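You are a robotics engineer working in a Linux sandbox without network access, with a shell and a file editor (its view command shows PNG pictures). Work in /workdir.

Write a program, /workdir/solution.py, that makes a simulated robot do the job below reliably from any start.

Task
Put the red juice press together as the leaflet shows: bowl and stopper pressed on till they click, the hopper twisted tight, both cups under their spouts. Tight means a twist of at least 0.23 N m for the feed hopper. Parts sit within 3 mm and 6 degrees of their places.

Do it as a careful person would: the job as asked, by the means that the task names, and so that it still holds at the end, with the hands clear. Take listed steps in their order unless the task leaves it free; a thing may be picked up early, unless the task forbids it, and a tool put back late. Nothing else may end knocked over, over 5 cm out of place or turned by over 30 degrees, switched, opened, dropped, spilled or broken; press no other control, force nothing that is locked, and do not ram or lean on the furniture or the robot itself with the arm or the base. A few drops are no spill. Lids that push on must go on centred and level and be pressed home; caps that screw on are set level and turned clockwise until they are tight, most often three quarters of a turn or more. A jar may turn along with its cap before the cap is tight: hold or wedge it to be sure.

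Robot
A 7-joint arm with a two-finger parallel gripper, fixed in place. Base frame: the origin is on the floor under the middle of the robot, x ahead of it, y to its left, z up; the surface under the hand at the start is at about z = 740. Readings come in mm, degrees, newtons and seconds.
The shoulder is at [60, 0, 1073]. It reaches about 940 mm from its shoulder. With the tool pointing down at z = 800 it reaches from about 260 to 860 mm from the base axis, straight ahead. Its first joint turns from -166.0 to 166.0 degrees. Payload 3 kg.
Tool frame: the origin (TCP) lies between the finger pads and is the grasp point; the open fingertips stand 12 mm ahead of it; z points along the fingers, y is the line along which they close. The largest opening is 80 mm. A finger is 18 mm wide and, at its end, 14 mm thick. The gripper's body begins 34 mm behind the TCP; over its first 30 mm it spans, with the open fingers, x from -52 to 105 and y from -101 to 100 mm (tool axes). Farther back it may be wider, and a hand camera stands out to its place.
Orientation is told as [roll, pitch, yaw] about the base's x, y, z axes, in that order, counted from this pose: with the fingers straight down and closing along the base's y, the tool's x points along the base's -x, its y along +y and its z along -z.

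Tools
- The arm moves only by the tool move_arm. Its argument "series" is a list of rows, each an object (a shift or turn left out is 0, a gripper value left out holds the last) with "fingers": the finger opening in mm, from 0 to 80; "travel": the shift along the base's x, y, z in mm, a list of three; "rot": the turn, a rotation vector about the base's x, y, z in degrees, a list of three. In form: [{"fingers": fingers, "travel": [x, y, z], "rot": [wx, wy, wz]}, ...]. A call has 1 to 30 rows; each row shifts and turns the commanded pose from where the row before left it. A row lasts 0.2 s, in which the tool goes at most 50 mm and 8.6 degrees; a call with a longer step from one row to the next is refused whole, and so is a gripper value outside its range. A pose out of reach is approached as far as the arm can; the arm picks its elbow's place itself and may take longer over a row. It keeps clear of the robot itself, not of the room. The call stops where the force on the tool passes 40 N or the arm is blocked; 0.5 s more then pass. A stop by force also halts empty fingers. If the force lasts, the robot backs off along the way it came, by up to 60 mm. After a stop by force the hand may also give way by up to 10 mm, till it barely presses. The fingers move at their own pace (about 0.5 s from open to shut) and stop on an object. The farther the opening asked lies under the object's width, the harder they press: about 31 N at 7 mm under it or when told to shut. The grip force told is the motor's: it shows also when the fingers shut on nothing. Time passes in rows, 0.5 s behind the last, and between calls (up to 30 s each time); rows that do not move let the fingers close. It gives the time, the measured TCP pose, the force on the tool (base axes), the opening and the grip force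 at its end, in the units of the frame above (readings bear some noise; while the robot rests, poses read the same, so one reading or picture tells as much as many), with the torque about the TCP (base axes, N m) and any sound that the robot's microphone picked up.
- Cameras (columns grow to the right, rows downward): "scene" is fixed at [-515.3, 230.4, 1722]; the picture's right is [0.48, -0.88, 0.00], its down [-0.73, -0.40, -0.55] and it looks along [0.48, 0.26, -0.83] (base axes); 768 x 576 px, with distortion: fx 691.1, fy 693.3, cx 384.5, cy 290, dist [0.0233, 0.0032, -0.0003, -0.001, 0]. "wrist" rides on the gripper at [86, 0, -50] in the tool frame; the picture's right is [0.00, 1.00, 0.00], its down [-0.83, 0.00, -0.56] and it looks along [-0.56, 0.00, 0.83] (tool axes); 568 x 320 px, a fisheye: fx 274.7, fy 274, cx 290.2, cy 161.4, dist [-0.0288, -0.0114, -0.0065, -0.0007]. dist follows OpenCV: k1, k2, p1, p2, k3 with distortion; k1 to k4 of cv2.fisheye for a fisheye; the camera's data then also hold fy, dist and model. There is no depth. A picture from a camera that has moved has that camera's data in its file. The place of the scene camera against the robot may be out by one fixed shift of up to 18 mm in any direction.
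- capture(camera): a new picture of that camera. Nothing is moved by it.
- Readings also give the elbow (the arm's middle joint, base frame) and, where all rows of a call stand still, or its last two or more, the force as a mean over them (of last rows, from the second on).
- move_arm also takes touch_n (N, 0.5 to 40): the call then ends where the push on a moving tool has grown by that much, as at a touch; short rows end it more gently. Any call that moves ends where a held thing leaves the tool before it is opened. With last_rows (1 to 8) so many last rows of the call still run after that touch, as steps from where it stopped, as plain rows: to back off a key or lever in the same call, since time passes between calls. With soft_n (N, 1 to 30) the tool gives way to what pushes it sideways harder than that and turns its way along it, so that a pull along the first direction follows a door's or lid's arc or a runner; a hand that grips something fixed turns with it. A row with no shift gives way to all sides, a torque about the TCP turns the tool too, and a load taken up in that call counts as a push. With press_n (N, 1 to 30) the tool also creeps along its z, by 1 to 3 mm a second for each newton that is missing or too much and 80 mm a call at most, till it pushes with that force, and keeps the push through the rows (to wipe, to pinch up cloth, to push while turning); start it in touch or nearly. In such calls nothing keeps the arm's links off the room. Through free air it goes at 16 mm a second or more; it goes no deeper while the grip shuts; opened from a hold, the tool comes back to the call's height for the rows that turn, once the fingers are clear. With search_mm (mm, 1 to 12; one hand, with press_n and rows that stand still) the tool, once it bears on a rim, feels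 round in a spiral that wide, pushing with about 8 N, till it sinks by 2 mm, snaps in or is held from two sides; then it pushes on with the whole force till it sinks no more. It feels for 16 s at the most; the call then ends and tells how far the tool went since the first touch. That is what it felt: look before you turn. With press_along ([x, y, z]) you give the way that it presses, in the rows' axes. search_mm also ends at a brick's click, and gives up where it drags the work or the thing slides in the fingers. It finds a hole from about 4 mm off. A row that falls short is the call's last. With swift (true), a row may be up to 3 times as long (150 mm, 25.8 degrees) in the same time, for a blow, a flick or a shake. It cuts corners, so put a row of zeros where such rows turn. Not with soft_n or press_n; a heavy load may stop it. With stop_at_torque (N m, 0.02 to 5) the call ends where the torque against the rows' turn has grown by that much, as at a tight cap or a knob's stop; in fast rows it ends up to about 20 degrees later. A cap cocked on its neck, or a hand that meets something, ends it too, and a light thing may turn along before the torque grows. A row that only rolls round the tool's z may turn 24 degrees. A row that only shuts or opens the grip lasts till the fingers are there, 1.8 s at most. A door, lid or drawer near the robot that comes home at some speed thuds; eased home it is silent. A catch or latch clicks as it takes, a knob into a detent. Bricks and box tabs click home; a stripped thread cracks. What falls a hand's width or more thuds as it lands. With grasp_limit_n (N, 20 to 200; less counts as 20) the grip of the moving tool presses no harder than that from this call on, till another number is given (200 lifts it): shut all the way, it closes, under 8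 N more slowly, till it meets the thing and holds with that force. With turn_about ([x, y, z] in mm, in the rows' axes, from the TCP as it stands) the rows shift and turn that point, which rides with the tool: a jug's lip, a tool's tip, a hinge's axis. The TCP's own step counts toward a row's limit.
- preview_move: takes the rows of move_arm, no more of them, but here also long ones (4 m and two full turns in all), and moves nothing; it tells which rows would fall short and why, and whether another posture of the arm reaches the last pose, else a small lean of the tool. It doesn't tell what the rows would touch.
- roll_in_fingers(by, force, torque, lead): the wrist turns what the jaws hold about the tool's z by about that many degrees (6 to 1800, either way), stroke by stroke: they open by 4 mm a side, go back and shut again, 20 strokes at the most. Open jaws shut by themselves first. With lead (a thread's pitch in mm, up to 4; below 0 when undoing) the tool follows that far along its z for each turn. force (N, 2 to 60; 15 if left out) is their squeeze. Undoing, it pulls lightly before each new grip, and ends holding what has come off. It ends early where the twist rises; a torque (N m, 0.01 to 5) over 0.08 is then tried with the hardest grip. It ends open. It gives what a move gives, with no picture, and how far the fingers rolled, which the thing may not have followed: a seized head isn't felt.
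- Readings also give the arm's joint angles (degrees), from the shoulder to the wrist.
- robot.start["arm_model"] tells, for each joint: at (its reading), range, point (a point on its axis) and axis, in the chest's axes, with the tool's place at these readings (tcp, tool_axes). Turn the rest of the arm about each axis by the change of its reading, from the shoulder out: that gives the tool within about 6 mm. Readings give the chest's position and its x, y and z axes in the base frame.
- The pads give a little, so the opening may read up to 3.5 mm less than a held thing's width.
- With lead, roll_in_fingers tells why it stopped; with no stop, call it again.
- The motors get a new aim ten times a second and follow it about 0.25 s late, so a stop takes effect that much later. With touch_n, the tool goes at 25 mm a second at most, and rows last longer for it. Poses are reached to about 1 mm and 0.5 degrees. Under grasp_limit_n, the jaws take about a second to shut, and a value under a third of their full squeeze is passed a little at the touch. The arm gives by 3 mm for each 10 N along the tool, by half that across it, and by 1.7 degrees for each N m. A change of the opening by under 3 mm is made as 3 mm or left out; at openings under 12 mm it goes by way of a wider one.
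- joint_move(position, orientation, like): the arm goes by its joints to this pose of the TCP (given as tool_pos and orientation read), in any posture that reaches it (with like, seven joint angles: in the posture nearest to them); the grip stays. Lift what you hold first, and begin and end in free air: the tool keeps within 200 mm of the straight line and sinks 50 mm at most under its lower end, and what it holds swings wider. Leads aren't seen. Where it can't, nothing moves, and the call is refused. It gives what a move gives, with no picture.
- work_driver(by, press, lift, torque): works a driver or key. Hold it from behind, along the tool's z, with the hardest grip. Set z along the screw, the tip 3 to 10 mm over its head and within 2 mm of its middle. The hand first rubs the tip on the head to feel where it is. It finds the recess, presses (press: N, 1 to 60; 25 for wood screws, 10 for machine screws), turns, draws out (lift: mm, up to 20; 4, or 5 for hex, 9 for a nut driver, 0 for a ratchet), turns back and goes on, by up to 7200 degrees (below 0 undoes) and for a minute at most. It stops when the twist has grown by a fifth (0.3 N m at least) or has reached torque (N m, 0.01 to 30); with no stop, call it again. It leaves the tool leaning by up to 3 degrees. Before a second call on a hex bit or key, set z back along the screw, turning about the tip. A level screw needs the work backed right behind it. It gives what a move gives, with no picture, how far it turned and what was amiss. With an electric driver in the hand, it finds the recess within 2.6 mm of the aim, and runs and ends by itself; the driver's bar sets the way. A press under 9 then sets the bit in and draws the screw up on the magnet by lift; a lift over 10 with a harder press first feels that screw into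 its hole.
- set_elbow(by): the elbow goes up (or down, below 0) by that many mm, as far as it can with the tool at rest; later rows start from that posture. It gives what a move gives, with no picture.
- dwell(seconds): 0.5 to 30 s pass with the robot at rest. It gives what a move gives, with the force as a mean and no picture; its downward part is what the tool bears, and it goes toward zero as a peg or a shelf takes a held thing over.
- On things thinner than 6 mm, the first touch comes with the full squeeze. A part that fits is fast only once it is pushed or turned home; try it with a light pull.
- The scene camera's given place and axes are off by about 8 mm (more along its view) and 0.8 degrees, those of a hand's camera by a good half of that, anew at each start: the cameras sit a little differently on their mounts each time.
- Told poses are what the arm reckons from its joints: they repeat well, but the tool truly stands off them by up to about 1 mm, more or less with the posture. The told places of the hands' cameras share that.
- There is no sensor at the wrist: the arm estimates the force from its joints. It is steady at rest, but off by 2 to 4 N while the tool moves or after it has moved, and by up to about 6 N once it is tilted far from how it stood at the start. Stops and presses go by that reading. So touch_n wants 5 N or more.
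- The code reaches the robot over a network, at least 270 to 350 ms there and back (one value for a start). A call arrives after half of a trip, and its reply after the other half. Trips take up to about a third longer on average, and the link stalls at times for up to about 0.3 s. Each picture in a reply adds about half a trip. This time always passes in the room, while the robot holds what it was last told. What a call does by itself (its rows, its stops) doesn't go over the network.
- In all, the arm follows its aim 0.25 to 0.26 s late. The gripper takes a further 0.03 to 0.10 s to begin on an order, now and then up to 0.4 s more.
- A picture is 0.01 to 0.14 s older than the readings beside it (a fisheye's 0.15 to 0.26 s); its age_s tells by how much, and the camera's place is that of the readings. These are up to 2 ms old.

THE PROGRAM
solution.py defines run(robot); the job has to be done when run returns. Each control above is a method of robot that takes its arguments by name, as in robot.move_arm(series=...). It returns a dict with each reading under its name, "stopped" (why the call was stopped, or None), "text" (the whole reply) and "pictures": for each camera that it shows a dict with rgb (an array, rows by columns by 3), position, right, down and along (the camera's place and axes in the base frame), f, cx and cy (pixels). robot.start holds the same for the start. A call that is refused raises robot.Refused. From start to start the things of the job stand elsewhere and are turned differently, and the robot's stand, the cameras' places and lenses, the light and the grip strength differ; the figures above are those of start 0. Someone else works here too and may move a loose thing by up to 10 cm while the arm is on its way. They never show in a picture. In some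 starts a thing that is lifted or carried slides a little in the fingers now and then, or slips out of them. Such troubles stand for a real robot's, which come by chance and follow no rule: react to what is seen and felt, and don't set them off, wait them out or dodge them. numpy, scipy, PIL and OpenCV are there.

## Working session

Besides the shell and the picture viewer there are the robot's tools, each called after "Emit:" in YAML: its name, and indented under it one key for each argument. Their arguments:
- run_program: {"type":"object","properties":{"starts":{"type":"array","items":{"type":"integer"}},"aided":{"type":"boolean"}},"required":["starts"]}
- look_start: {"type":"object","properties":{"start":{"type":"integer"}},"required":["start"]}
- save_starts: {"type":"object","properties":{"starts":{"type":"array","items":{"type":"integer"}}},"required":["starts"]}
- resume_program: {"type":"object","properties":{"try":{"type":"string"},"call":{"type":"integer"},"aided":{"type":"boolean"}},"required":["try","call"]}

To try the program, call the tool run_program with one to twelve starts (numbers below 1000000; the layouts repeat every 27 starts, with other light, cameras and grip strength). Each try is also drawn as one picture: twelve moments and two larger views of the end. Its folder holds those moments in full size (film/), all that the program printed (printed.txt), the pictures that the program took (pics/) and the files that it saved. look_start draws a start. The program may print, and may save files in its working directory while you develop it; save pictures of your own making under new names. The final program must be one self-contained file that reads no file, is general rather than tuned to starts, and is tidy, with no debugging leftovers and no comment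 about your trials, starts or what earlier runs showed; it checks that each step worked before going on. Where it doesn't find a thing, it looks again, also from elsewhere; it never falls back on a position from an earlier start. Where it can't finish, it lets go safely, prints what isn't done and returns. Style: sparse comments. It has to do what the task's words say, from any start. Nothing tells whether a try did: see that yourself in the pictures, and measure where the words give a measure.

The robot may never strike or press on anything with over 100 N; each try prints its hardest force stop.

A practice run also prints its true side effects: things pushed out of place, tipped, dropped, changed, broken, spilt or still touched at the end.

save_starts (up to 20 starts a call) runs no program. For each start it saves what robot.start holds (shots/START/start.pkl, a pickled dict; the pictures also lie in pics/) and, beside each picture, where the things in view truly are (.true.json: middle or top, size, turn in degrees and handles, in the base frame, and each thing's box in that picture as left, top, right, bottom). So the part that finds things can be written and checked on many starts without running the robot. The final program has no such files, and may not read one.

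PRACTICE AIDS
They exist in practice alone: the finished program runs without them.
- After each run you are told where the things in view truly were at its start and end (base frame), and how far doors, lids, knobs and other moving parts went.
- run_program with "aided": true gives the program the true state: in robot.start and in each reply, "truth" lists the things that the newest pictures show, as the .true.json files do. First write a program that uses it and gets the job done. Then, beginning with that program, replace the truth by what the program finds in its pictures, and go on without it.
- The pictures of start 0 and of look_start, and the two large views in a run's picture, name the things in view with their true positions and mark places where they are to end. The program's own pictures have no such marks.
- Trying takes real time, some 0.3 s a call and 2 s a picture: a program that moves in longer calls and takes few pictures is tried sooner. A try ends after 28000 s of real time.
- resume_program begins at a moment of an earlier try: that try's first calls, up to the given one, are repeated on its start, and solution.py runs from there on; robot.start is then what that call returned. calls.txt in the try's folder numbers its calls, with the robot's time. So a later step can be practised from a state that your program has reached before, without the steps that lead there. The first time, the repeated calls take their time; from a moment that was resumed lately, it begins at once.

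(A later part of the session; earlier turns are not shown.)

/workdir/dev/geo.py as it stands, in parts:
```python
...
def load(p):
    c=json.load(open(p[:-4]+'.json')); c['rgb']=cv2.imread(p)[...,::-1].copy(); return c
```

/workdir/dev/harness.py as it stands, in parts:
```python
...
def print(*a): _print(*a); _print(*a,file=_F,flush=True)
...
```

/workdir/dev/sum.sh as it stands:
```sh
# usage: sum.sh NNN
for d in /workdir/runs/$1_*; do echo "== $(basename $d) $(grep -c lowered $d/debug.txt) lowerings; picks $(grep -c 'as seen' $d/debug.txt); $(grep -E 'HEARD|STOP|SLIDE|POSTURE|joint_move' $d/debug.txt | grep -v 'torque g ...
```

Emit:
run_program:
  starts: [135,136,137,138,139,141,144,145]
  aided: true

```text
start 135: the program ran to its end; ended at 441 s after 245 calls; force stops 0; side effects: none; picture: runs/065_start135/film.png
truly, at the start (base frame, mm): juicer motor middle [65.0, 488.0, 804.0], turned 0.0 degrees; juice cup middle [-143.0, 318.0, 784.0], turned -90.0 degrees; pulp cup middle [472.0, 318.0, 784.0], turned 161.0 degrees; wiper cage middle [-259.0, 378.0, 782.0], turned 67.0 degrees; strainer basket middle [460.0, 453.0, 785.0], turned -175.0 degrees; auger middle [308.0, 397.0, 784.0], turned 94.0 degrees; pusher middle [273.0, 516.0, 788.0], turned -91.0 degrees; juicing bowl middle [-344.0, 583.0, 789.0], turned 87.0 degrees; feed hopper middle [457.0, 620.0, 785.0], turned -53.0 degrees; spout stopper middle [-110.0, 535.0, 759.0], turned 116.0 degrees; teal draining board middle [-252.0, 472.0, 744.0], turned -4.0 degrees; juicer leaflet middle [-114.0, 779.0, 873.0], turned -4.0 degrees
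truly, at the end (base frame, mm): juicer motor middle [65.0, 488.0, 804.0], turned 0.0 degrees; juice cup middle [-4.0, 432.0, 788.0], turned 85.0 degrees; pulp cup middle [133.0, 434.0, 788.0], turned -94.0 degrees; wiper cage middle [-259.0, 378.0, 782.0], turned 67.0 degrees; strainer basket middle [460.0, 453.0, 785.0], turned -175.0 degrees; auger middle [308.0, 397.0, 784.0], turned 94.0 degrees; pusher middle [273.0, 516.0, 788.0], turned -91.0 degrees; juicing bowl middle [65.0, 503.0, 879.0], turned 0.0 degrees; feed hopper middle [457.0, 620.0, 785.0], turned -53.0 degrees; spout stopper middle [-110.0, 535.0, 759.0], turned 116.0 degrees; teal draining board middle [-252.0, 472.0, 744.0], turned -4.0 degrees
pulp cup: it slipped out of the fingers
wiper cage: the arm was stopped on its way
wiper cage: the arm was stopped on its way
wiper cage: the arm was stopped on its way
wiper cage: the arm was stopped on its way
wiper cage: the arm was stopped on its way
wiper cage: the arm was stopped on its way
wiper cage: the arm was stopped on its way
wiper cage: the arm was stopped on its way
wiper cage: the arm was stopped on its way
wiper cage: the arm was stopped on its way
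wiper cage: the arm was stopped on its way
wiper cage: the arm was stopped on its way
wiper cage: the arm was stopped on its way
wiper cage: the arm was stopped on its way
wiper cage: the arm was stopped on its way
wiper cage: the arm was stopped on its way
wiper cage: the arm was stopped on its way
Not done: wiper cage, strainer, auger, hopper, pusher, stopper

start 136: the program ran to its end; ended at 917 s after 521 calls; force stops 0; side effects: none; picture: runs/065_start136/film.png
truly, at the start (base frame, mm): juicer motor middle [453.0, 462.0, 804.0], turned 135.0 degrees; juice cup middle [84.0, 489.0, 784.0], turned 140.0 degrees; pulp cup middle [442.0, 181.0, 784.0], turned -48.0 degrees; wiper cage middle [47.0, 610.0, 782.0], turned 60.0 degrees; strainer basket middle [566.0, 90.0, 785.0], turned -142.0 degrees; auger middle [533.0, 269.0, 784.0], turned 160.0 degrees; pusher middle [614.0, 352.0, 788.0], turned 162.0 degrees; juicing bowl middle [204.0, 729.0, 789.0], turned 61.0 degrees; feed hopper middle [759.0, 192.0, 784.0], turned 99.0 degrees; spout stopper middle [363.0, 592.0, 751.0], turned -51.0 degrees; white draining board middle [585.0, 193.0, 744.0], turned -48.0 degrees
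truly, at the end (base frame, mm): juicer motor middle [453.0, 462.0, 804.0], turned 135.0 degrees; juice cup middle [541.0, 453.0, 788.0], turned 110.0 degrees; pulp cup middle [444.0, 549.0, 788.0], turned -16.0 degrees; pusher middle [434.0, 442.0, 968.0], turned 162.0 degrees; juicing bowl middle [443.0, 451.0, 879.0], turned 136.0 degrees; feed hopper middle [434.0, 443.0, 949.0], turned -158.0 degrees; spout stopper middle [514.0, 451.0, 868.0], turned 162.0 degrees; white draining board middle [585.0, 193.0, 744.0], turned -48.0 degrees
pulp cup: it slipped out of the fingers
pulp cup: it slipped out of the fingers
The juice press is assembled.

start 137: the program ran to its end; ended at 898 s after 499 calls; force stops 0; side effects: none; picture: runs/065_start137/film.png
truly, at the start (base frame, mm): juicer motor middle [493.0, 636.0, 804.0], turned -139.0 degrees; juice cup middle [164.0, 614.0, 784.0], turned 137.0 degrees; pulp cup middle [499.0, 315.0, 784.0], turned -92.0 degrees; wiper cage middle [89.0, 819.0, 781.0], turned -61.0 degrees; strainer basket middle [716.0, 164.0, 782.0], turned -130.0 degrees; auger middle [602.0, 514.0, 776.0], turned 128.0 degrees; pusher middle [698.0, 460.0, 788.0], turned -52.0 degrees; juicing bowl middle [324.0, 808.0, 789.0], turned -44.0 degrees; feed hopper middle [791.0, 321.0, 785.0], turned -119.0 degrees; spout stopper middle [240.0, 735.0, 759.0], turned 73.0 degrees; white draining board middle [676.0, 341.0, 744.0], turned -52.0 degrees
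truly, at the end (base frame, mm): juicer motor middle [425.0, 593.0, 804.0], turned -158.0 degrees; juice cup middle [468.0, 669.0, 788.0], turned 35.0 degrees; pulp cup middle [342.0, 618.0, 788.0], turned 74.0 degrees; pusher middle [434.0, 568.0, 968.0], turned -176.0 degrees; juicing bowl middle [430.0, 578.0, 879.0], turned -158.0 degrees; feed hopper middle [435.0, 568.0, 949.0], turned 23.0 degrees; spout stopper middle [459.0, 644.0, 868.0], turned -172.0 degrees; teal draining board middle [219.0, 774.0, 744.0], turned -48.0 degrees; juicer leaflet middle [558.0, 921.0, 873.0], turned -43.0 degrees
The juice press is assembled.

start 138: the program ran to its end; ended at 813 s after 470 calls; force stops 0; side effects: none; picture: runs/065_start138/film.png
truly, at the start (base frame, mm): juicer motor middle [406.0, 580.0, 804.0], turned -42.0 degrees; juice cup middle [67.0, 579.0, 784.0], turned -118.0 degrees; pulp cup middle [429.0, 174.0, 782.0], turned -137.0 degrees; wiper cage middle [-6.0, 772.0, 782.0], turned -62.0 degrees; strainer basket middle [631.0, 172.0, 785.0], turned 58.0 degrees; auger middle [524.0, 334.0, 784.0], turned 106.0 degrees; pusher middle [561.0, 419.0, 788.0], turned -42.0 degrees; juicing bowl middle [232.0, 794.0, 789.0], turned 63.0 degrees; feed hopper middle [673.0, 372.0, 785.0], turned -43.0 degrees; spout stopper middle [104.0, 745.0, 759.0], turned 168.0 degrees
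truly, at the end (base frame, mm): juicer motor middle [406.0, 580.0, 804.0], turned -42.0 degrees; juice cup middle [319.0, 584.0, 788.0], turned 83.0 degrees; pulp cup middle [421.0, 493.0, 788.0], turned 134.0 degrees; pusher middle [425.0, 600.0, 968.0], turned -45.0 degrees; juicing bowl middle [416.0, 591.0, 879.0], turned -42.0 degrees; feed hopper middle [424.0, 600.0, 949.0], turned 44.0 degrees; spout stopper middle [345.0, 589.0, 868.0], turned 119.0 degrees; white draining board middle [561.0, 299.0, 744.0], turned -42.0 degrees
auger: the grasp did not take
The juice press is assembled.

start 139: the program ran to its end; ended at 773 s after 447 calls; force stops 0; side effects: none; picture: runs/065_start139/film.png
truly, at the start (base frame, mm): juicer motor middle [534.0, -401.0, 804.0], turned -135.0 degrees; juice cup middle [571.0, -117.0, 784.0], turned 64.0 degrees; pulp cup middle [170.0, -447.0, 784.0], turned -1.0 degrees; wiper cage middle [728.0, 3.0, 782.0], turned -120.0 degrees; strainer basket middle [203.0, -554.0, 785.0], turned -138.0 degrees; auger middle [315.0, -519.0, 784.0], turned -29.0 degrees; pusher middle [444.0, -566.0, 788.0], turned 139.0 degrees; juicing bowl middle [796.0, -211.0, 789.0], turned 73.0 degrees; feed hopper middle [353.0, -743.0, 784.0], turned 128.0 degrees; spout stopper middle [687.0, -148.0, 759.0], turned 128.0 degrees; white draining board middle [292.0, -556.0, 744.0], turned -138.0 degrees
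truly, at the end (base frame, mm): juicer motor middle [534.0, -401.0, 804.0], turned -135.0 degrees; juice cup middle [543.0, -314.0, 788.0], turned -137.0 degrees; pulp cup middle [447.0, -411.0, 788.0], turned -132.0 degrees; pusher middle [553.0, -421.0, 968.0], turned 141.0 degrees; juicing bowl middle [545.0, -412.0, 879.0], turned -136.0 degrees; feed hopper middle [553.0, -421.0, 949.0], turned -168.0 degrees; spout stopper middle [546.0, -341.0, 868.0], turned 135.0 degrees; white draining board middle [292.0, -556.0, 744.0], turned -138.0 degrees
The juice press is assembled.

start 141: the program ran to its end; ended at 1046 s after 580 calls; force stops 0; side effects: none; picture: runs/065_start141/film.png
truly, at the start (base frame, mm): juicer motor middle [393.0, 493.0, 804.0], turned -45.0 degrees; juice cup middle [98.0, 555.0, 784.0], turned 27.0 degrees; pulp cup middle [460.0, 216.0, 784.0], turned -38.0 degrees; wiper cage middle [14.0, 720.0, 782.0], turned -1.0 degrees; strainer basket middle [648.0, 224.0, 785.0], turned -157.0 degrees; auger middle [479.0, 322.0, 784.0], turned 116.0 degrees; pusher middle [582.0, 369.0, 788.0], turned 47.0 degrees; juicing bowl middle [202.0, 795.0, 789.0], turned 103.0 degrees; feed hopper middle [811.0, 299.0, 783.0], turned -87.0 degrees; spout stopper middle [210.0, 531.0, 759.0], turned 88.0 degrees; white draining board middle [615.0, 275.0, 744.0], turned -46.0 degrees
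truly, at the end (base frame, mm): juicer motor middle [393.0, 493.0, 804.0], turned -45.0 degrees; juice cup middle [306.0, 502.0, 788.0], turned 180.0 degrees; pulp cup middle [403.0, 406.0, 788.0], turned -104.0 degrees; pusher middle [412.0, 513.0, 968.0], turned -73.0 degrees; juicing bowl middle [404.0, 504.0, 879.0], turned -45.0 degrees; feed hopper middle [412.0, 512.0, 949.0], turned 0.0 degrees; spout stopper middle [333.0, 505.0, 868.0], turned -99.0 degrees; white draining board middle [615.0, 275.0, 744.0], turned -46.0 degrees
pulp cup: it slides in the fingers
pusher: it slipped out of the fingers
stopper: it slides in the fingers
The juice press is assembled.

start 144: the program ran to its end; ended at 808 s after 449 calls; force stops 0; side effects: none; picture: runs/065_start144/film.png
truly, at the start (base frame, mm): juicer motor middle [359.0, 587.0, 804.0], turned -40.0 degrees; juice cup middle [30.0, 595.0, 784.0], turned 111.0 degrees; pulp cup middle [347.0, 361.0, 784.0], turned -25.0 degrees; wiper cage middle [16.0, 756.0, 782.0], turned 83.0 degrees; strainer basket middle [538.0, 188.0, 785.0], turned 6.0 degrees; auger middle [448.0, 407.0, 784.0], turned -152.0 degrees; pusher middle [522.0, 468.0, 788.0], turned -3.0 degrees; juicing bowl middle [174.0, 844.0, 789.0], turned -66.0 degrees; feed hopper middle [718.0, 425.0, 783.0], turned 49.0 degrees; spout stopper middle [194.0, 693.0, 759.0], turned -81.0 degrees
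truly, at the end (base frame, mm): juicer motor middle [359.0, 587.0, 804.0], turned -40.0 degrees; juice cup middle [270.0, 589.0, 788.0], turned -38.0 degrees; pulp cup middle [375.0, 502.0, 788.0], turned 135.0 degrees; pusher middle [376.0, 607.0, 968.0], turned -75.0 degrees; juicing bowl middle [369.0, 599.0, 879.0], turned -40.0 degrees; feed hopper middle [376.0, 608.0, 949.0], turned 47.0 degrees; spout stopper middle [297.0, 594.0, 868.0], turned 130.0 degrees; juicer leaflet middle [423.0, 937.0, 873.0], turned -37.0 degrees
The juice press is assembled.

start 145: the program ran to its end; ended at 803 s after 460 calls; force stops 0; side effects: none; picture: runs/065_start145/film.png
truly, at the start (base frame, mm): juicer motor middle [386.0, 537.0, 804.0], turned -42.0 degrees; juice cup middle [62.0, 579.0, 784.0], turned 179.0 degrees; pulp cup middle [344.0, 265.0, 781.0], turned 34.0 degrees; wiper cage middle [69.0, 839.0, 782.0], turned -13.0 degrees; strainer basket middle [583.0, 149.0, 785.0], turned 13.0 degrees; auger middle [497.0, 337.0, 784.0], turned -50.0 degrees; pusher middle [583.0, 440.0, 788.0], turned -130.0 degrees; juicing bowl middle [253.0, 766.0, 789.0], turned 72.0 degrees; feed hopper middle [763.0, 303.0, 782.0], turned 157.0 degrees; spout stopper middle [215.0, 572.0, 751.0], turned -156.0 degrees; white draining board middle [560.0, 292.0, 744.0], turned -50.0 degrees
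truly, at the end (base frame, mm): juicer motor middle [386.0, 537.0, 804.0], turned -42.0 degrees; juice cup middle [299.0, 541.0, 788.0], turned -24.0 degrees; pulp cup middle [400.0, 451.0, 788.0], turned -63.0 degrees; pusher middle [404.0, 558.0, 968.0], turned -164.0 degrees; juicing bowl middle [396.0, 548.0, 879.0], turned -42.0 degrees; feed hopper middle [404.0, 557.0, 949.0], turned -36.0 degrees; spout stopper middle [325.0, 546.0, 868.0], turned -140.0 degrees; white draining board middle [560.0, 292.0, 744.0], turned -50.0 degrees
The juice press is assembled.
```

```bash
cd /workdir; tail -40 runs/065_start135/debug.txt | cut -c1-220; echo; tail -30 runs/065_start135/trace.txt | cut -c1-260 | head -24; sh dev/sum.sh 065
```

```text
  [193 p48 372s c57] inserted bowl <[ 64.4 515.8 837. ] [ 0.3 -0.1  0.2] err[-0.6  1.6 -1.1] tilt 0/0 yaw 0.2> -0.90
  [204 p51 388s c58] check motor <[ 64.2 515.  739.6] [-0.  -0.   0.5] err[-0.6 -0.  -0.4] tilt 0/0 yaw 0.5> 0.48
  [204 p51 388s c60] on press bowl <[ 64.1 514.9 837.7] [-0.3  0.1  0.4] err[-0.7  1.1 -0.2] tilt 0/0 yaw 0.4> 0.47 0.23
  [204 p51 388s c61] on press bowl <[ 64.1 514.9 837.7] [-0.3  0.1  0.4] err[-0.7  1.1 -0.2] tilt 0/0 yaw 0.4> 0.47 0.16
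  [204 p51 388s c61] verify bowl <[ 64.1 514.9 837.7] [-0.3  0.1  0.4] err[-0.7  1.1 -0.2] tilt 0/0 yaw 0.4> 0.23 True
    STOP stopped in row 23: the arm was blocked (arm near the robot's body); the commanded pose is  212
wiper cage: the arm was stopped on its way
    STOP stopped in row 2: the arm was blocked (arm near the robot's body); the commanded pose is n 214
wiper cage: the arm was stopped on its way
    STOP stopped in row 2: the arm was blocked (arm near the robot's body); the commanded pose is n 216
wiper cage: the arm was stopped on its way
    STOP stopped in row 2: the arm was blocked (arm near the robot's body); the commanded pose is n 218
wiper cage: the arm was stopped on its way
    STOP stopped in row 2: the arm was blocked (arm near the robot's body); the commanded pose is n 220
wiper cage: the arm was stopped on its way
    STOP stopped in row 2: the arm was blocked (arm near the robot's body); the commanded pose is n 222
wiper cage: the arm was stopped on its way
    STOP stopped in row 2: the arm was blocked (arm near the robot's body); the commanded pose is n 224
wiper cage: the arm was stopped on its way
    STOP stopped in row 2: the arm was blocked (arm near the robot's body); the commanded pose is n 226
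wiper cage: the arm was stopped on its way
    STOP stopped in row 2: the arm was blocked (arm near the robot's body); the commanded pose is n 228
wiper cage: the arm was stopped on its way
    STOP stopped in row 2: the arm was blocked (arm near the robot's body); the commanded pose is n 230
wiper cage: the arm was stopped on its way
    STOP stopped in row 2: the arm was blocked (arm near the robot's body); the commanded pose is n 232
wiper cage: the arm was stopped on its way
    STOP stopped in row 2: the arm was blocked (arm near the robot's body); the commanded pose is n 234
wiper cage: the arm was stopped on its way
    STOP stopped in row 2: the arm was blocked (arm near the robot's body); the commanded pose is n 236
wiper cage: the arm was stopped on its way
    STOP stopped in row 2: the arm was blocked (arm near the robot's body); the commanded pose is n 238
wiper cage: the arm was stopped on its way
    STOP stopped in row 2: the arm was blocked (arm near the robot's body); the commanded pose is n 240
wiper cage: the arm was stopped on its way
    STOP stopped in row 2: the arm was blocked (arm near the robot's body); the commanded pose is n 242
wiper cage: the arm was stopped on its way
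    STOP stopped in row 2: the arm was blocked (arm near the robot's body); the commanded pose is n 244
wiper cage: the arm was stopped on its way
Not done: wiper cage, strainer, auger, hopper, pusher, stopper

189 move_arm {} [-0.  -0.4 -3. ] t366.5 [64.7, 514.5, 918.3] [-0.4, -5.0, 123.6] F [-0.4, 0.4, 6.3] [-0.2, -0.33, 0.13] o 76.0 J [86, 6, 3, 137, 4, 32, -38] g bowl [65.0, 503.0, 880.0] 0.0/0 hopper [457.0, 620.0, 785.0] -53.0/8 topper [-110.0, 535.0, 759.0] 11
190 move_arm {} [-0.  -0.4 -3. ] t367.7 [64.7, 514.6, 918.2] [-0.4, -5.1, 123.5] F [-0.1, -1.7, 13.3] [-0.27, -0.3, 0.13] o 76.0 J [86, 6, 3, 137, 4, 32, -38] g bowl [65.0, 503.0, 880.0] 0.0/0 hopper [457.0, 620.0, 785.0] -53.0/8 topper [-110.0, 535.0, 759.0] 
191 move_arm {} [-0.  -0.4 -3. ] t369.1 [64.7, 514.9, 918.1] [-0.4, -5.1, 123.5] F [-0.6, -4.2, 20.2] [-0.3, -0.24, 0.08] o 76.0 J [86, 6, 4, 137, 4, 32, -38] g bowl [65.0, 503.0, 880.0] 0.0/0 hopper [457.0, 620.0, 785.0] -53.0/8 topper [-110.0, 535.0, 759.0] 
192 move_arm {} [-0.  -0.4 -3. ] t370.3 [64.5, 515.0, 916.9] [-0.4, -5.2, 123.5] F [-2.4, -1.5, 23.4] [-0.26, -0.29, 0.07] o 76.0 J [86, 7, 4, 137, 4, 32, -38] g bowl [65.0, 503.0, 879.0] 0.0/0 hopper [457.0, 620.0, 785.0] -53.0/8 topper [-110.0, 535.0, 759.0]
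193 move_arm {} [ 0.   1.5 10.9] t371.8 [64.5, 514.9, 916.9] [-0.4, -5.2, 123.5] F [-1.2, 3.4, 1.1] [0.05, -0.43, 0.01] o 76.0 J [85, 6, 4, 137, 4, 32, -38] g bowl [65.0, 503.0, 879.0] 0.0/0 hopper [457.0, 620.0, 785.0] -53.0/8 topper [-110.0, 535.0, 759.0] 11
194 move_arm {} [0 0 0] t373.0 [64.5, 514.3, 916.5] [-0.3, -5.0, 123.5] F [-1.4, 0.3, 2.0] [-0.1, -0.36, 0.0] o 54.0 J [85, 6, 4, 137, 4, 32, -38] g bowl [65.0, 503.0, 879.0] 0.0/0 hopper [457.0, 620.0, 785.0] -53.0/8 topper [-110.0, 535.0, 759.0] 116.0/0 
195 move_arm {} [ 2.  -3.4 44.8] t374.7 [67.0, 510.7, 962.0] [-0.3, -5.0, 123.5] F [-0.8, -1.4, -0.2] [-0.04, -0.13, 0.07] o 54.0 J [85, 1, 4, 136, 4, 38, -38] g bowl [65.0, 503.0, 879.0] 0.0/0 hopper [457.0, 620.0, 785.0] -53.0/8 topper [-110.0, 535.0, 759.0]
197 move_arm {} [-51.    4.6  36.2] t379.3 [15.2, 515.3, 998.6] [-0.2, 0.2, -0.6] F [-0.3, -1.1, -0.8] [0.17, -0.17, 0.07] o 54.0 J [84, 0, 11, 130, 0, 50, 95] g bowl [65.0, 503.0, 879.0] 0.0/0 hopper [457.0, 620.0, 785.0] -53.0/8 topper [-110.0, 535.0, 759.0]
200 move_arm {} [ 48.2 -83.6 -16.6] t383.5 [64.2, 431.6, 981.6] [0.3, -14.2, 89.8] F [-0.8, 0.9, 0.0] [-0.25, 0.02, 0.04] o 54.0 J [93, -18, -4, 157, -2, 26, 0] g bowl [65.0, 503.0, 879.0] 0.0/0 hopper [457.0, 620.0, 785.0] -53.0/8 topper [-110.0, 535.0, 759.0
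203 move_arm {} [49.1 83.2 16.3] t387.8 [112.9, 515.3, 998.3] [0.3, -0.2, 179.9] F [-2.6, -0.6, -0.6] [-0.01, -0.23, 0.06] o 54.0 J [97, 0, -13, 130, 0, 50, -96] g bowl [65.0, 503.0, 879.0] 0.0/0 hopper [457.0, 620.0, 785.0] -53.0/8 topper [-110.0, 535.0, 759.
206 move_arm {} [-382.9  -76.8 -103.8] t396.3 [-269.7, 437.8, 895.4] [-0.1, -14.0, -80.2] F [0.2, -0.2, 0.7] [0.01, 0.12, 0.16] o 54.0 J [117, 20, 9, 117, 4, 55, -157] g bowl [65.0, 503.0, 879.0] 0.0/0 hopper [457.0, 620.0, 785.0] -53.0/8 topper [-110.0, 535.0
209 move_arm {} [ 57.3 -20.5  -0.5] t401.4 [-212.4, 417.2, 895.4] [0.1, -13.8, -140.0] F [-0.9, 0.3, 0.6] [-0.26, -0.25, -0.06] o 54.0 J [116, 9, 4, 135, 20, 40, -116] g bowl [65.0, 503.0, 879.0] 0.0/0 hopper [457.0, 620.0, 785.0] -53.0/8 topper [-110.0, 535.0
212 move_arm {} [-39.5 -33.   12.4] t407.7 [-241.4, 393.8, 903.5] [12.8, 3.6, 132.2] F [-0.7, 0.3, -0.2] [-0.13, -0.16, 0.13] o 54.0 J [126, 9, -2, 134, 18, 44, -21] g bowl [65.0, 503.0, 879.0] 0.0/0 hopper [457.0, 620.0, 785.0] -53.0/8 topper [-110.0, 535.0, 
214 move_arm {} [-18.1 -16.4   6.3] t409.4 [-241.4, 393.9, 903.6] [12.7, 4.0, 130.7] F [-0.5, 1.0, -0.4] [-0.22, -0.21, -0.07] o 54.0 J [126, 9, -2, 134, 18, 44, -19] g bowl [65.0, 503.0, 879.0] 0.0/0 hopper [457.0, 620.0, 785.0] -53.0/8 topper [-110.0, 535.0,
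216 move_arm {} [-18.1 -16.5   6.2] t411.1 [-241.3, 393.9, 903.6] [12.5, 4.3, 129.7] F [-1.2, 0.4, 0.4] [-0.04, -0.15, 0.05] o 54.0 J [126, 9, -1, 134, 18, 44, -18] g bowl [65.0, 503.0, 879.0] 0.0/0 hopper [457.0, 620.0, 785.0] -53.0/8 topper [-110.0, 535.0, 7
218 move_arm {} [-18.2 -16.5   6.2] t412.8 [-241.8, 393.3, 903.6] [12.4, 4.7, 128.1] F [-0.1, 0.1, 0.9] [-0.11, 0.03, -0.01] o 54.0 J [126, 9, -1, 134, 18, 44, -16] g bowl [65.0, 503.0, 879.0] 0.0/0 hopper [457.0, 620.0, 785.0] -53.0/8 topper [-110.0, 535.0, 7
220 move_arm {} [-17.7 -15.9   6.2] t414.4 [-241.7, 393.3, 903.5] [12.4, 4.8, 127.8] F [-0.7, 0.1, 2.1] [-0.12, -0.1, 0.12] o 54.0 J [126, 9, -1, 134, 18, 44, -16] g bowl [65.0, 503.0, 879.0] 0.0/0 hopper [457.0, 620.0, 785.0] -53.0/8 topper [-110.0, 535.0, 75
222 move_arm {} [-17.8 -15.9   6.3] t416.1 [-242.4, 392.9, 904.0] [12.3, 5.2, 126.7] F [-1.6, 1.0, 0.9] [-0.26, -0.31, -0.08] o 54.0 J [125, 9, -1, 134, 18, 44, -15] g bowl [65.0, 503.0, 879.0] 0.0/0 hopper [457.0, 620.0, 785.0] -53.0/8 topper [-110.0, 535.0, 
224 move_arm {} [-17.1 -15.5   5.8] t417.7 [-242.3, 392.9, 903.9] [12.3, 5.2, 126.4] F [-2.1, 0.2, 0.7] [-0.06, -0.4, 0.03] o 54.0 J [125, 9, 0, 134, 18, 44, -14] g bowl [65.0, 503.0, 879.0] 0.0/0 hopper [457.0, 620.0, 785.0] -53.0/8 topper [-110.0, 535.0, 759
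226 move_arm {} [-17.2 -15.5   5.9] t419.4 [-242.7, 392.3, 903.9] [12.2, 5.7, 124.2] F [-0.5, 0.5, 0.9] [-0.11, -0.26, 0.09] o 54.0 J [125, 9, 0, 134, 18, 44, -12] g bowl [65.0, 503.0, 879.0] 0.0/0 hopper [457.0, 620.0, 785.0] -53.0/8 topper [-110.0, 535.0, 75
228 move_arm {} [-16.8 -14.9   5.9] t421.1 [-243.2, 392.4, 904.1] [12.0, 5.9, 123.2] F [-0.7, -0.1, 1.1] [-0.25, -0.29, -0.08] o 54.0 J [125, 9, 0, 134, 18, 44, -11] g bowl [65.0, 503.0, 879.0] 0.0/0 hopper [457.0, 620.0, 785.0] -53.0/8 topper [-110.0, 535.0, 
230 move_arm {} [-16.3 -15.    5.7] t422.8 [-243.2, 392.4, 904.1] [12.0, 5.8, 123.2] F [-0.8, 0.5, 0.1] [-0.21, -0.23, 0.05] o 54.0 J [125, 9, 0, 134, 18, 44, -11] g bowl [65.0, 503.0, 879.0] 0.0/0 hopper [457.0, 620.0, 785.0] -53.0/8 topper [-110.0, 535.0, 75
232 move_arm {} [-16.3 -15.    5.7] t424.5 [-243.6, 391.7, 904.1] [11.9, 6.3, 121.6] F [-0.4, 0.0, 0.4] [-0.12, -0.08, -0.08] o 54.0 J [125, 9, 0, 134, 18, 44, -9] g bowl [65.0, 503.0, 879.0] 0.0/0 hopper [457.0, 620.0, 785.0] -53.0/8 topper [-110.0, 535.0, 75
234 move_arm {} [-15.9 -14.3   5.7] t426.2 [-244.1, 391.7, 904.2] [11.6, 6.5, 120.4] F [0.4, 0.4, 0.5] [-0.04, -0.01, 0.03] o 54.0 J [125, 9, 0, 134, 17, 44, -8] g bowl [65.0, 503.0, 879.0] 0.0/0 hopper [457.0, 620.0, 785.0] -53.0/8 topper [-110.0, 535.0, 759.
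== 065_start135 3 lowerings; picks 4;  SLIDE pulp cup 109  tilt 0 z 784.0; HEARD thud 109; STOP the held thing left the tool; the co; HEARD snap 192; STOP the arm was blocked (arm near the ro; STOP the arm was blocked (arm near the ro; STOP the arm was blocked (arm near the ro; STOP the arm was blocked (arm near the ro; STOP the arm was blocked (arm near the ro; STOP the arm was blocked (arm near the ro; STOP the arm was blocked (arm near the ro; STOP th
== 065_start136 11 lowerings; picks 11;  SLIDE pulp cup 105  tilt 0 z 784.0; STOP the held thing left the tool; the co; SLIDE pulp cup 141  tilt 0 z 784.0; STOP the held thing left the tool; the co; HEARD snap 224; SLIDE pusher 452  tilt 0 z 968.0; HEARD snap 507;
== 065_start137 12 lowerings; picks 9;  HEARD snap 198; HEARD snap 484;
== 065_start138 10 lowerings; picks 9;  HEARD snap 156; HEARD snap 456;
== 065_start139 9 lowerings; picks 9;  HEARD snap 154; HEARD snap 433;
== 065_start141 18 lowerings; picks 12;  HEARD snap 179; SLIDE pusher 408  tilt 51 z 779.0; HEARD thud 408; STOP the held thing left the tool; the co; SLIDE pusher 447  tilt 3 z 1180.0; HEARD snap 566;
== 065_start144 9 lowerings; picks 9;  SLIDE juice cup 68  tilt 0 z 911.0; SLIDE pulp cup 111  tilt 0 z 788.0; HEARD snap 155; HEARD snap 434;
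== 065_start145 10 lowerings; picks 9;  HEARD snap 157; HEARD snap 446;
```

```bash
cd /workdir; grep -l "robot's body" runs/*/debug.txt runs/*/printed.txt 2>/dev/null | head -20; for d in $(grep -l "robot's body" runs/*/debug.txt); do n=$(grep "robot's body" $d | head -1 | awk '{print $NF}'); echo $d $n; grep -E "^($((n-3))|$n) " $(dirname $d)/trace.txt 2>/dev/null | cut -c1-200; done; grep -n "body" runs/065_start135/calls.txt | head -3; sed -n 205,215p runs/065_start135/calls.txt | cut -c1-400
```

```text
runs/058_start61/debug.txt
runs/065_start135/debug.txt
runs/008_start0/printed.txt
runs/009_start0/printed.txt
runs/014_start7/printed.txt
runs/059_start61/printed.txt
runs/060_start61/printed.txt
runs/061_start61/printed.txt
runs/058_start61/debug.txt 140
137 move_arm {} [ 56.4 -39.5  11.1] t923.6 [-149.7, 471.5, 882.4] [-0.2, 0.1, -152.7] F [-1.4, 2.5, -0.8] [-0.26, -0.22, -0.03] o 46.8 g bowl [36.0, 570.0, 879.0] -8.0/0 hopper [38.0, 582.0, 949.0] 11
140 move_arm {} [-56.5 -29.7   0.2] t929.7 [-193.3, 449.6, 882.5] [-0.1, 0.0, 67.9] F [-1.3, 0.8, 0.0] [-0.02, -0.1, 0.06] o 46.8 g bowl [36.0, 570.0, 879.0] -8.0/0 hopper [38.0, 582.0, 949.0] 117.0/0
runs/065_start135/debug.txt 212
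209 move_arm {} [ 57.3 -20.5  -0.5] t401.4 [-212.4, 417.2, 895.4] [0.1, -13.8, -140.0] F [-0.9, 0.3, 0.6] [-0.26, -0.25, -0.06] o 54.0 J [116, 9, 4, 135, 20, 40, -116] g bowl [65.0, 503.0, 879.0] 0.0/
212 move_arm {} [-39.5 -33.   12.4] t407.7 [-241.4, 393.8, 903.5] [12.8, 3.6, 132.2] F [-0.7, 0.3, -0.2] [-0.13, -0.16, 0.13] o 54.0 J [126, 9, -2, 134, 18, 44, -21] g bowl [65.0, 503.0, 879.0] 0.0/0 
205 391.3 s preview_move
206 396.3 s move_arm
207 396.6 s capture
208 397.3 s preview_move
209 401.4 s move_arm
210 401.7 s capture
211 402.4 s preview_move
212 407.7 s move_arm
213 408.2 s preview_move
214 409.4 s move_arm
215 410.0 s preview_move
```

View /workdir/runs/065_start135/film.png

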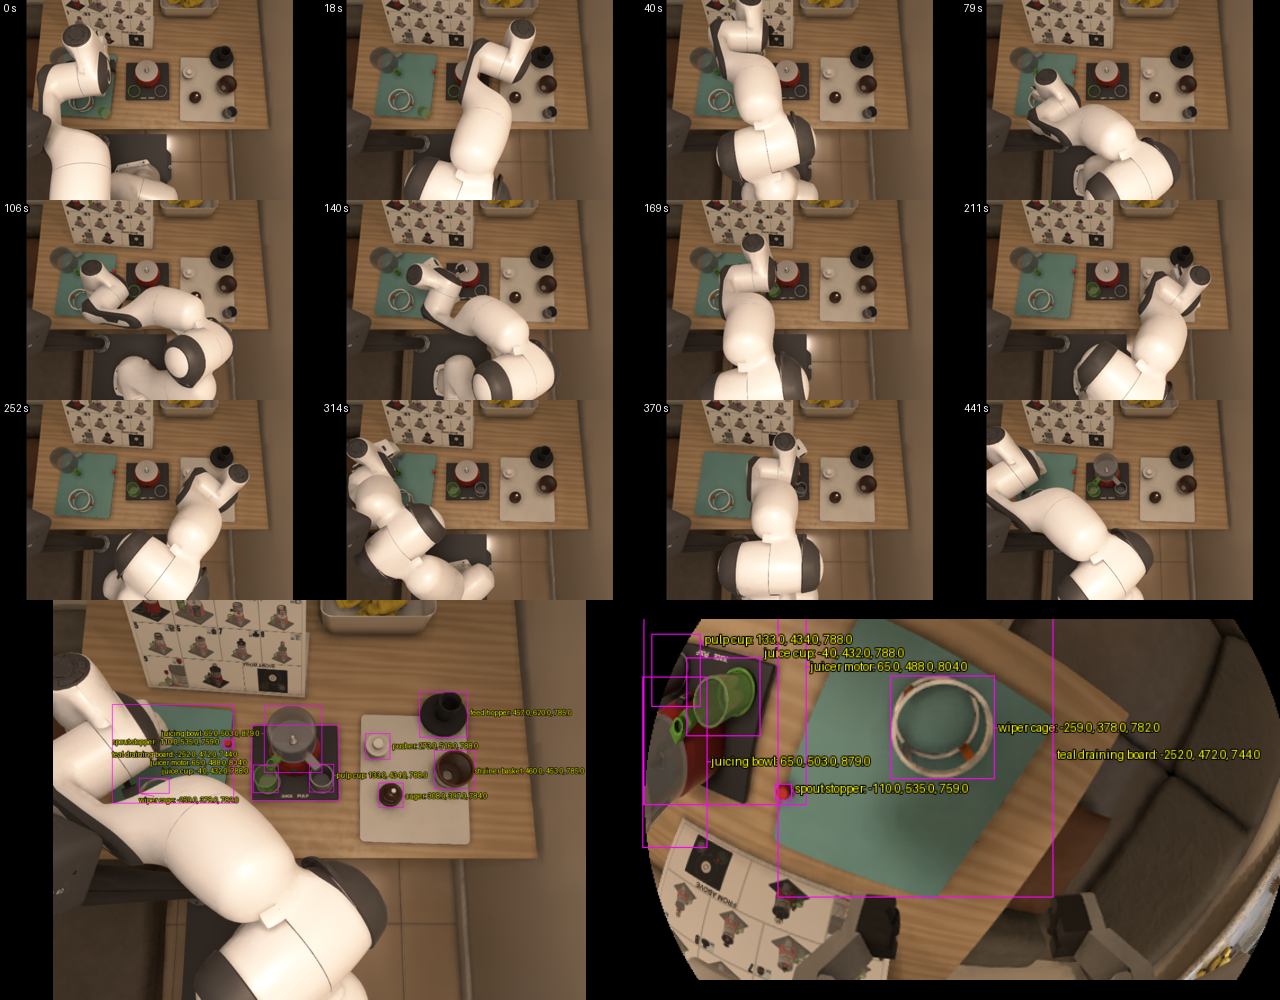

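```bash
cd /workdir; ls runs/065_start135/ runs/065_start135/film | head -40; cat runs/065_start135/pics/000_scene.json; grep -h "body" runs/008_start0/printed.txt runs/009_start0/printed.txt runs/014_start7/printed.txt runs/059_start61/printed.txt runs/060_start61/printed.txt runs/061_start61/printed.txt| cut -c1-250 | sort | uniq -c | head -20
```

```text
runs/065_start135/:
calls.txt
debug.txt
film
film.png
log2.pkl
pics
printed.txt
solution.py
trace.txt

runs/065_start135/film:
00_0s.png
01_18s.png
02_40s.png
03_79s.png
04_106s.png
05_140s.png
06_169s.png
07_211s.png
08_252s.png
09_314s.png
10_370s.png
11_441s.png
{"position": [124.8, 165.1, 1899.1], "right": [1.0, 0.0052, 0.0], "down": [0.0051, -0.9811, -0.1936], "along": [-0.001, 0.1936, -0.9811], "f": 646.1, "cx": 384.5, "cy": 290.0, "fy": 648.2, "dist": [0.0233, 0.0032, -0.0003, -0.001, 0], "model": "radial", "age_s": 0.054}      1 0 ([-2.0, 54.8, 109.1], '') ([-1.7, 55.1, -48.2], " blocked (arm near the robot's body); th") ([-1.7, 55.1, -48.2], " blocked (arm near the robot's body); th")
      1 1 go [-258.7  378.8 1000.4] {} -> [-157.3, 421.5, 1000.1] [0.0, 0.1, 113.7] F [1.4, 1.5, 1.0] [-0.03, 0.13, -0.05] 50.0 0.1 |  {'out of reach, approached as far as the arm can': "row 6 (row 6: the arm would meet the robot's body; short by 22.0 mm and
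      1 2 go [-142.5  318.  1061.8] {} -> [-109.6, 322.6, 1061.4] [0.0, -0.1, 102.6] F [1.1, 0.7, 0.9] [-0.03, 0.13, -0.02] 79.9 0.1 | None {'out of reach, approached as far as the arm can': "row 14 (row 14: the arm would meet the robot's body; short by 33.0
      1 3 go [-109.6  322.6  930. ] {} -> [-109.7, 323.2, 952.4] [0.0, -0.1, 102.5] F [0.1, 0.9, 1.1] [-0.1, -0.02, 0.11] 79.9 0.1 | None {'out of reach, approached as far as the arm can': "row 3 (row 3: the arm would meet the robot's body; short by 22.0 mm 
      1 4 go [-109.7  323.2  813. ] {} -> [-109.5, 323.0, 951.2] [0.0, -0.2, 102.5] F [-0.2, 1.1, 1.1] [-0.15, 0.06, 0.18] 79.9 0.0 | None {'out of reach, approached as far as the arm can': "row 1 (row 1: the arm would meet the robot's body; short by 33.0 mm
      1 6 go [-109.5  323.   930. ] {} -> [-109.5, 323.0, 951.2] [0.0, -0.2, 102.5] F [-0.2, 1.1, 1.3] [-0.16, 0.07, 0.17] 50.0 0.1 | None {'out of reach, approached as far as the arm can': "row 1 (row 1: the arm would meet the robot's body; short by 21.0 mm
      1 8 [140.2, 13.0, -20.2, 134.2, 8.0, 33.9, 61.6] [-33.9, 115.7, 1362.9] 52.2 in row 4: the arm was blocked (arm near the robot's body); the []
      1 PV [-264.  353.  813.] 0.25 {'would fall short': "row 1, 2 (row 1: the arm would meet the robot's body; short by 9.0 mm and 1.0 degrees; another posture of the arm reaches the last pose)"} 
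      1 stopped in row 21: the arm was blocked (arm near the robot's body); the commanded pose is now the measured one
```

```bash
cd /workdir; python - <<'E'
import pickle,glob,numpy as np
for i in range(0,40):
    try: s=pickle.load(open(f'shots/{i}/start.pkl','rb'))
    except Exception as e: continue
    c=s['pictures']['scene']
    print(i,np.round(c['position']),np.round(c['along'],2),np.round(s['tool_pos']),np.round(s['joint angles']))
E
```

```text
0 [-515.  230. 1722.] [ 0.48  0.26 -0.83] [ 334.  399. 1062.] [ 55. -10.   0. 132.   0.  59.  56.]
1 [-391.  514. 2010.] [ 0.52 -0.1  -0.85] [ 481. -121. 1074.] [ -8. -19.  -7. 139.  -3.  60. -14.]
2 [-694.  720. 1627.] [ 0.8  -0.15 -0.58] [ 414.  326. 1014.] [ 42.  -7.   0. 136.   0.  52.  43.]
3 [ 267. -235. 1590.] [ 0.12  0.67 -0.73] [ 164.  409. 1069.] [ 74. -22.   1. 142.   0.  60.  76.]
4 [ 723.  371. 1565.] [-0.2  -0.65 -0.73] [ 186. -385. 1065.] [-71. -24.  -1. 145.  -1.  60. -71.]
5 [ 269. 1055. 1876.] [ 0.19 -0.63 -0.76] [ 385.  114. 1046.] [ 61. -45. -39. 154. -29.  66.  44.]
6 [ 388. -198. 1678.] [ 0.06  0.62 -0.79] [ 220.  433. 1111.] [ 69. -16.   0. 131.   0.  66.  70.]
7 [-766.  174. 1459.] [ 0.73  0.31 -0.61] [ 382.  244. 1052.] [ 37. -24.   0. 146.   0.  58.  37.]
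8 [-426.  620. 1519.] [ 0.74 -0.14 -0.66] [ 388.  -52. 1048.] [ -8. -38.  -1. 158.  -1.  61.  -8.]
9 [-408.  720. 1531.] [ 0.68 -0.18 -0.71] [ 342.  443. 1056.] [ 58.  -3.   0. 124.   0.  59.  58.]
10 [-308.  929. 1530.] [ 0.6  -0.37 -0.71] [ 408.  321. 1029.] [ 43. -10.   0. 136.   0.  54.  43.]
11 [-524.  632. 1525.] [ 0.73 -0.11 -0.68] [ 456.  128. 1037.] [ 18. -20.   0. 146.   0.  55.  18.]
12 [ -25.  923. 1630.] [ 0.47 -0.34 -0.81] [ 496.  219. 1084.] [ 25. -11.   2. 129.   0.  62.  26.]
13 [-332.  553. 1564.] [ 0.69 -0.06 -0.72] [ 480.  241. 1121.] [ 29. -13.   1. 125.   0.  68.  30.]
14 [-398.  468. 1415.] [ 0.82  0.01 -0.57] [ 541.   18. 1096.] [  2. -12.   0. 129.   0.  64.   2.]
15 [-448.  863. 1449.] [ 0.7  -0.28 -0.66] [ 346.  340. 1071.] [ 50. -18.   0. 138.   0.  60.  50.]
16 [ 251.  154. 1905.] [ 0.12  0.15 -0.98] [ 374.  377. 1036.] [ 50.  -8.   0. 133.   0.  55.  50.]
17 [ 696.  351. 1618.] [-0.22 -0.63 -0.74] [ -89. -511. 1053.] [-105.   -2.   -1.  123.    0.   58. -106.]
18 [-577. 1004. 1690.] [ 0.69 -0.35 -0.63] [ 444.   44. 1034.] [  6. -26.   0. 151.   0.  55.   6.]
19 [-329.  676. 1608.] [ 0.61 -0.18 -0.77] [ 393.  283. 1031.] [ 40. -16.   0. 142.   0.  54.  40.]
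20 [-623.  708. 1819.] [ 0.65 -0.17 -0.74] [ 399.  138. 1112.] [ 20. -34.   2. 146.   1.  69.  21.]
21 [-331.  711. 1487.] [ 0.71 -0.25 -0.66] [ 389.  154. 1056.] [ 24. -32.   2. 152.   1.  60.  24.]
22 [-233.  678. 1685.] [ 0.5  -0.13 -0.86] [ 428.  209. 1120.] [ 28. -24.   1. 136.   0.  68.  29.]
23 [-354.  608. 1534.] [ 0.71 -0.17 -0.69] [ 475.  213. 1107.] [ 26. -16.   1. 130.   0.  65.  27.]
24 [-281.  575. 1712.] [ 0.58 -0.1  -0.81] [ 428.  -56. 1093.] [ -7. -32.  -1. 147.  -1.  66.  -8.]
25 [-711.  794. 1590.] [ 0.8  -0.25 -0.55] [ 148.  356. 1075.] [ 75. -32.   1. 150.   1.  63.  76.]
26 [-444.  751. 1391.] [ 0.78 -0.24 -0.58] [ 387.  -39. 1096.] [  0. -42.  -6. 152.  -4.  69.  -3.]
27 [-760.  194. 1442.] [ 0.78  0.26 -0.57] [ 487.  237. 1024.] [ 29.  -7.   0. 134.   0.  53.  29.]
28 [-237.  510. 1684.] [ 0.55 -0.11 -0.83] [ 429.   96. 1120.] [ 13. -32.   2. 142.   1.  69.  14.]
29 [-140.  680. 1722.] [ 0.51 -0.17 -0.85] [ 407.  -10. 1042.] [ -1. -35.  -1. 156.  -0.  58.  -1.]
30 [-451.  622. 1507.] [ 0.73 -0.12 -0.67] [ 384.  408. 1036.] [ 51.  -2.   1. 127.   0.  56.  52.]
31 [ 957.  605. 1772.] [-0.32 -0.67 -0.67] [ -78. -478. 1084.] [-102.   -9.   -4.  127.   -1.   62. -106.]
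32 [ 241.  691. 1703.] [ 0.27 -0.46 -0.85] [ 492.   -8. 1064.] [ -0. -19.  -0. 140.  -0.  59.  -1.]
33 [-440.  480. 1505.] [ 0.75 -0.   -0.66] [ 251.  448. 1107.] [ 67. -12.   0. 127.   0.  65.  67.]
34 [-1008.    -7.  1655.] [ 0.72  0.35 -0.6 ] [  75.  394. 1084.] [ 70. -29.  16. 144.   9.  64.  80.]
35 [-413.  930. 1411.] [ 0.73 -0.39 -0.56] [ 462.  -77. 1031.] [-10. -21.  -1. 147.  -0.  54. -10.]
36 [-453.  508. 1515.] [ 0.74 -0.02 -0.68] [ 344.  171. 1120.] [ 28. -42.   2. 149.   2.  72.  29.]
37 [ 168.  211. 1874.] [ 0.18  0.23 -0.96] [  83.  550. 1036.] [ 87.   2.   1. 121.  -0.  57.  88.]
38 [-928.  441. 1565.] [ 0.85  0.11 -0.52] [ 182.  438. 1077.] [ 74. -16.   0. 135.   0.  61.  74.]
39 [ 381. -277. 1440.] [ 0.13  0.78 -0.61] [ 296.  475. 1097.] [ 61.  -4.   2. 119.   0.  65.  63.]
```

```bash
cd /workdir; python - <<'E'
from PIL import Image
ims=[Image.open(f'runs/065_start135/{p}').convert('RGB').resize((768,576)) for p in ('film/07_211s.png','film/11_441s.png')]+[Image.open(f'shots/{i}/pics/000_scene.png').convert('RGB') for i in (34,4)]
S=Image.new('RGB',(1536,1152))
for i,im in enumerate(ims): S.paste(im,(i%2*768,i//2*576))
S.save('dev/a.png')
E
ls shots/34 shots/34/pics
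```

```text
shots/34:
pics
start.pkl

shots/34/pics:
000_scene.json
000_scene.png
000_scene.true.json
000_wrist.json
000_wrist.png
000_wrist.true.json
```

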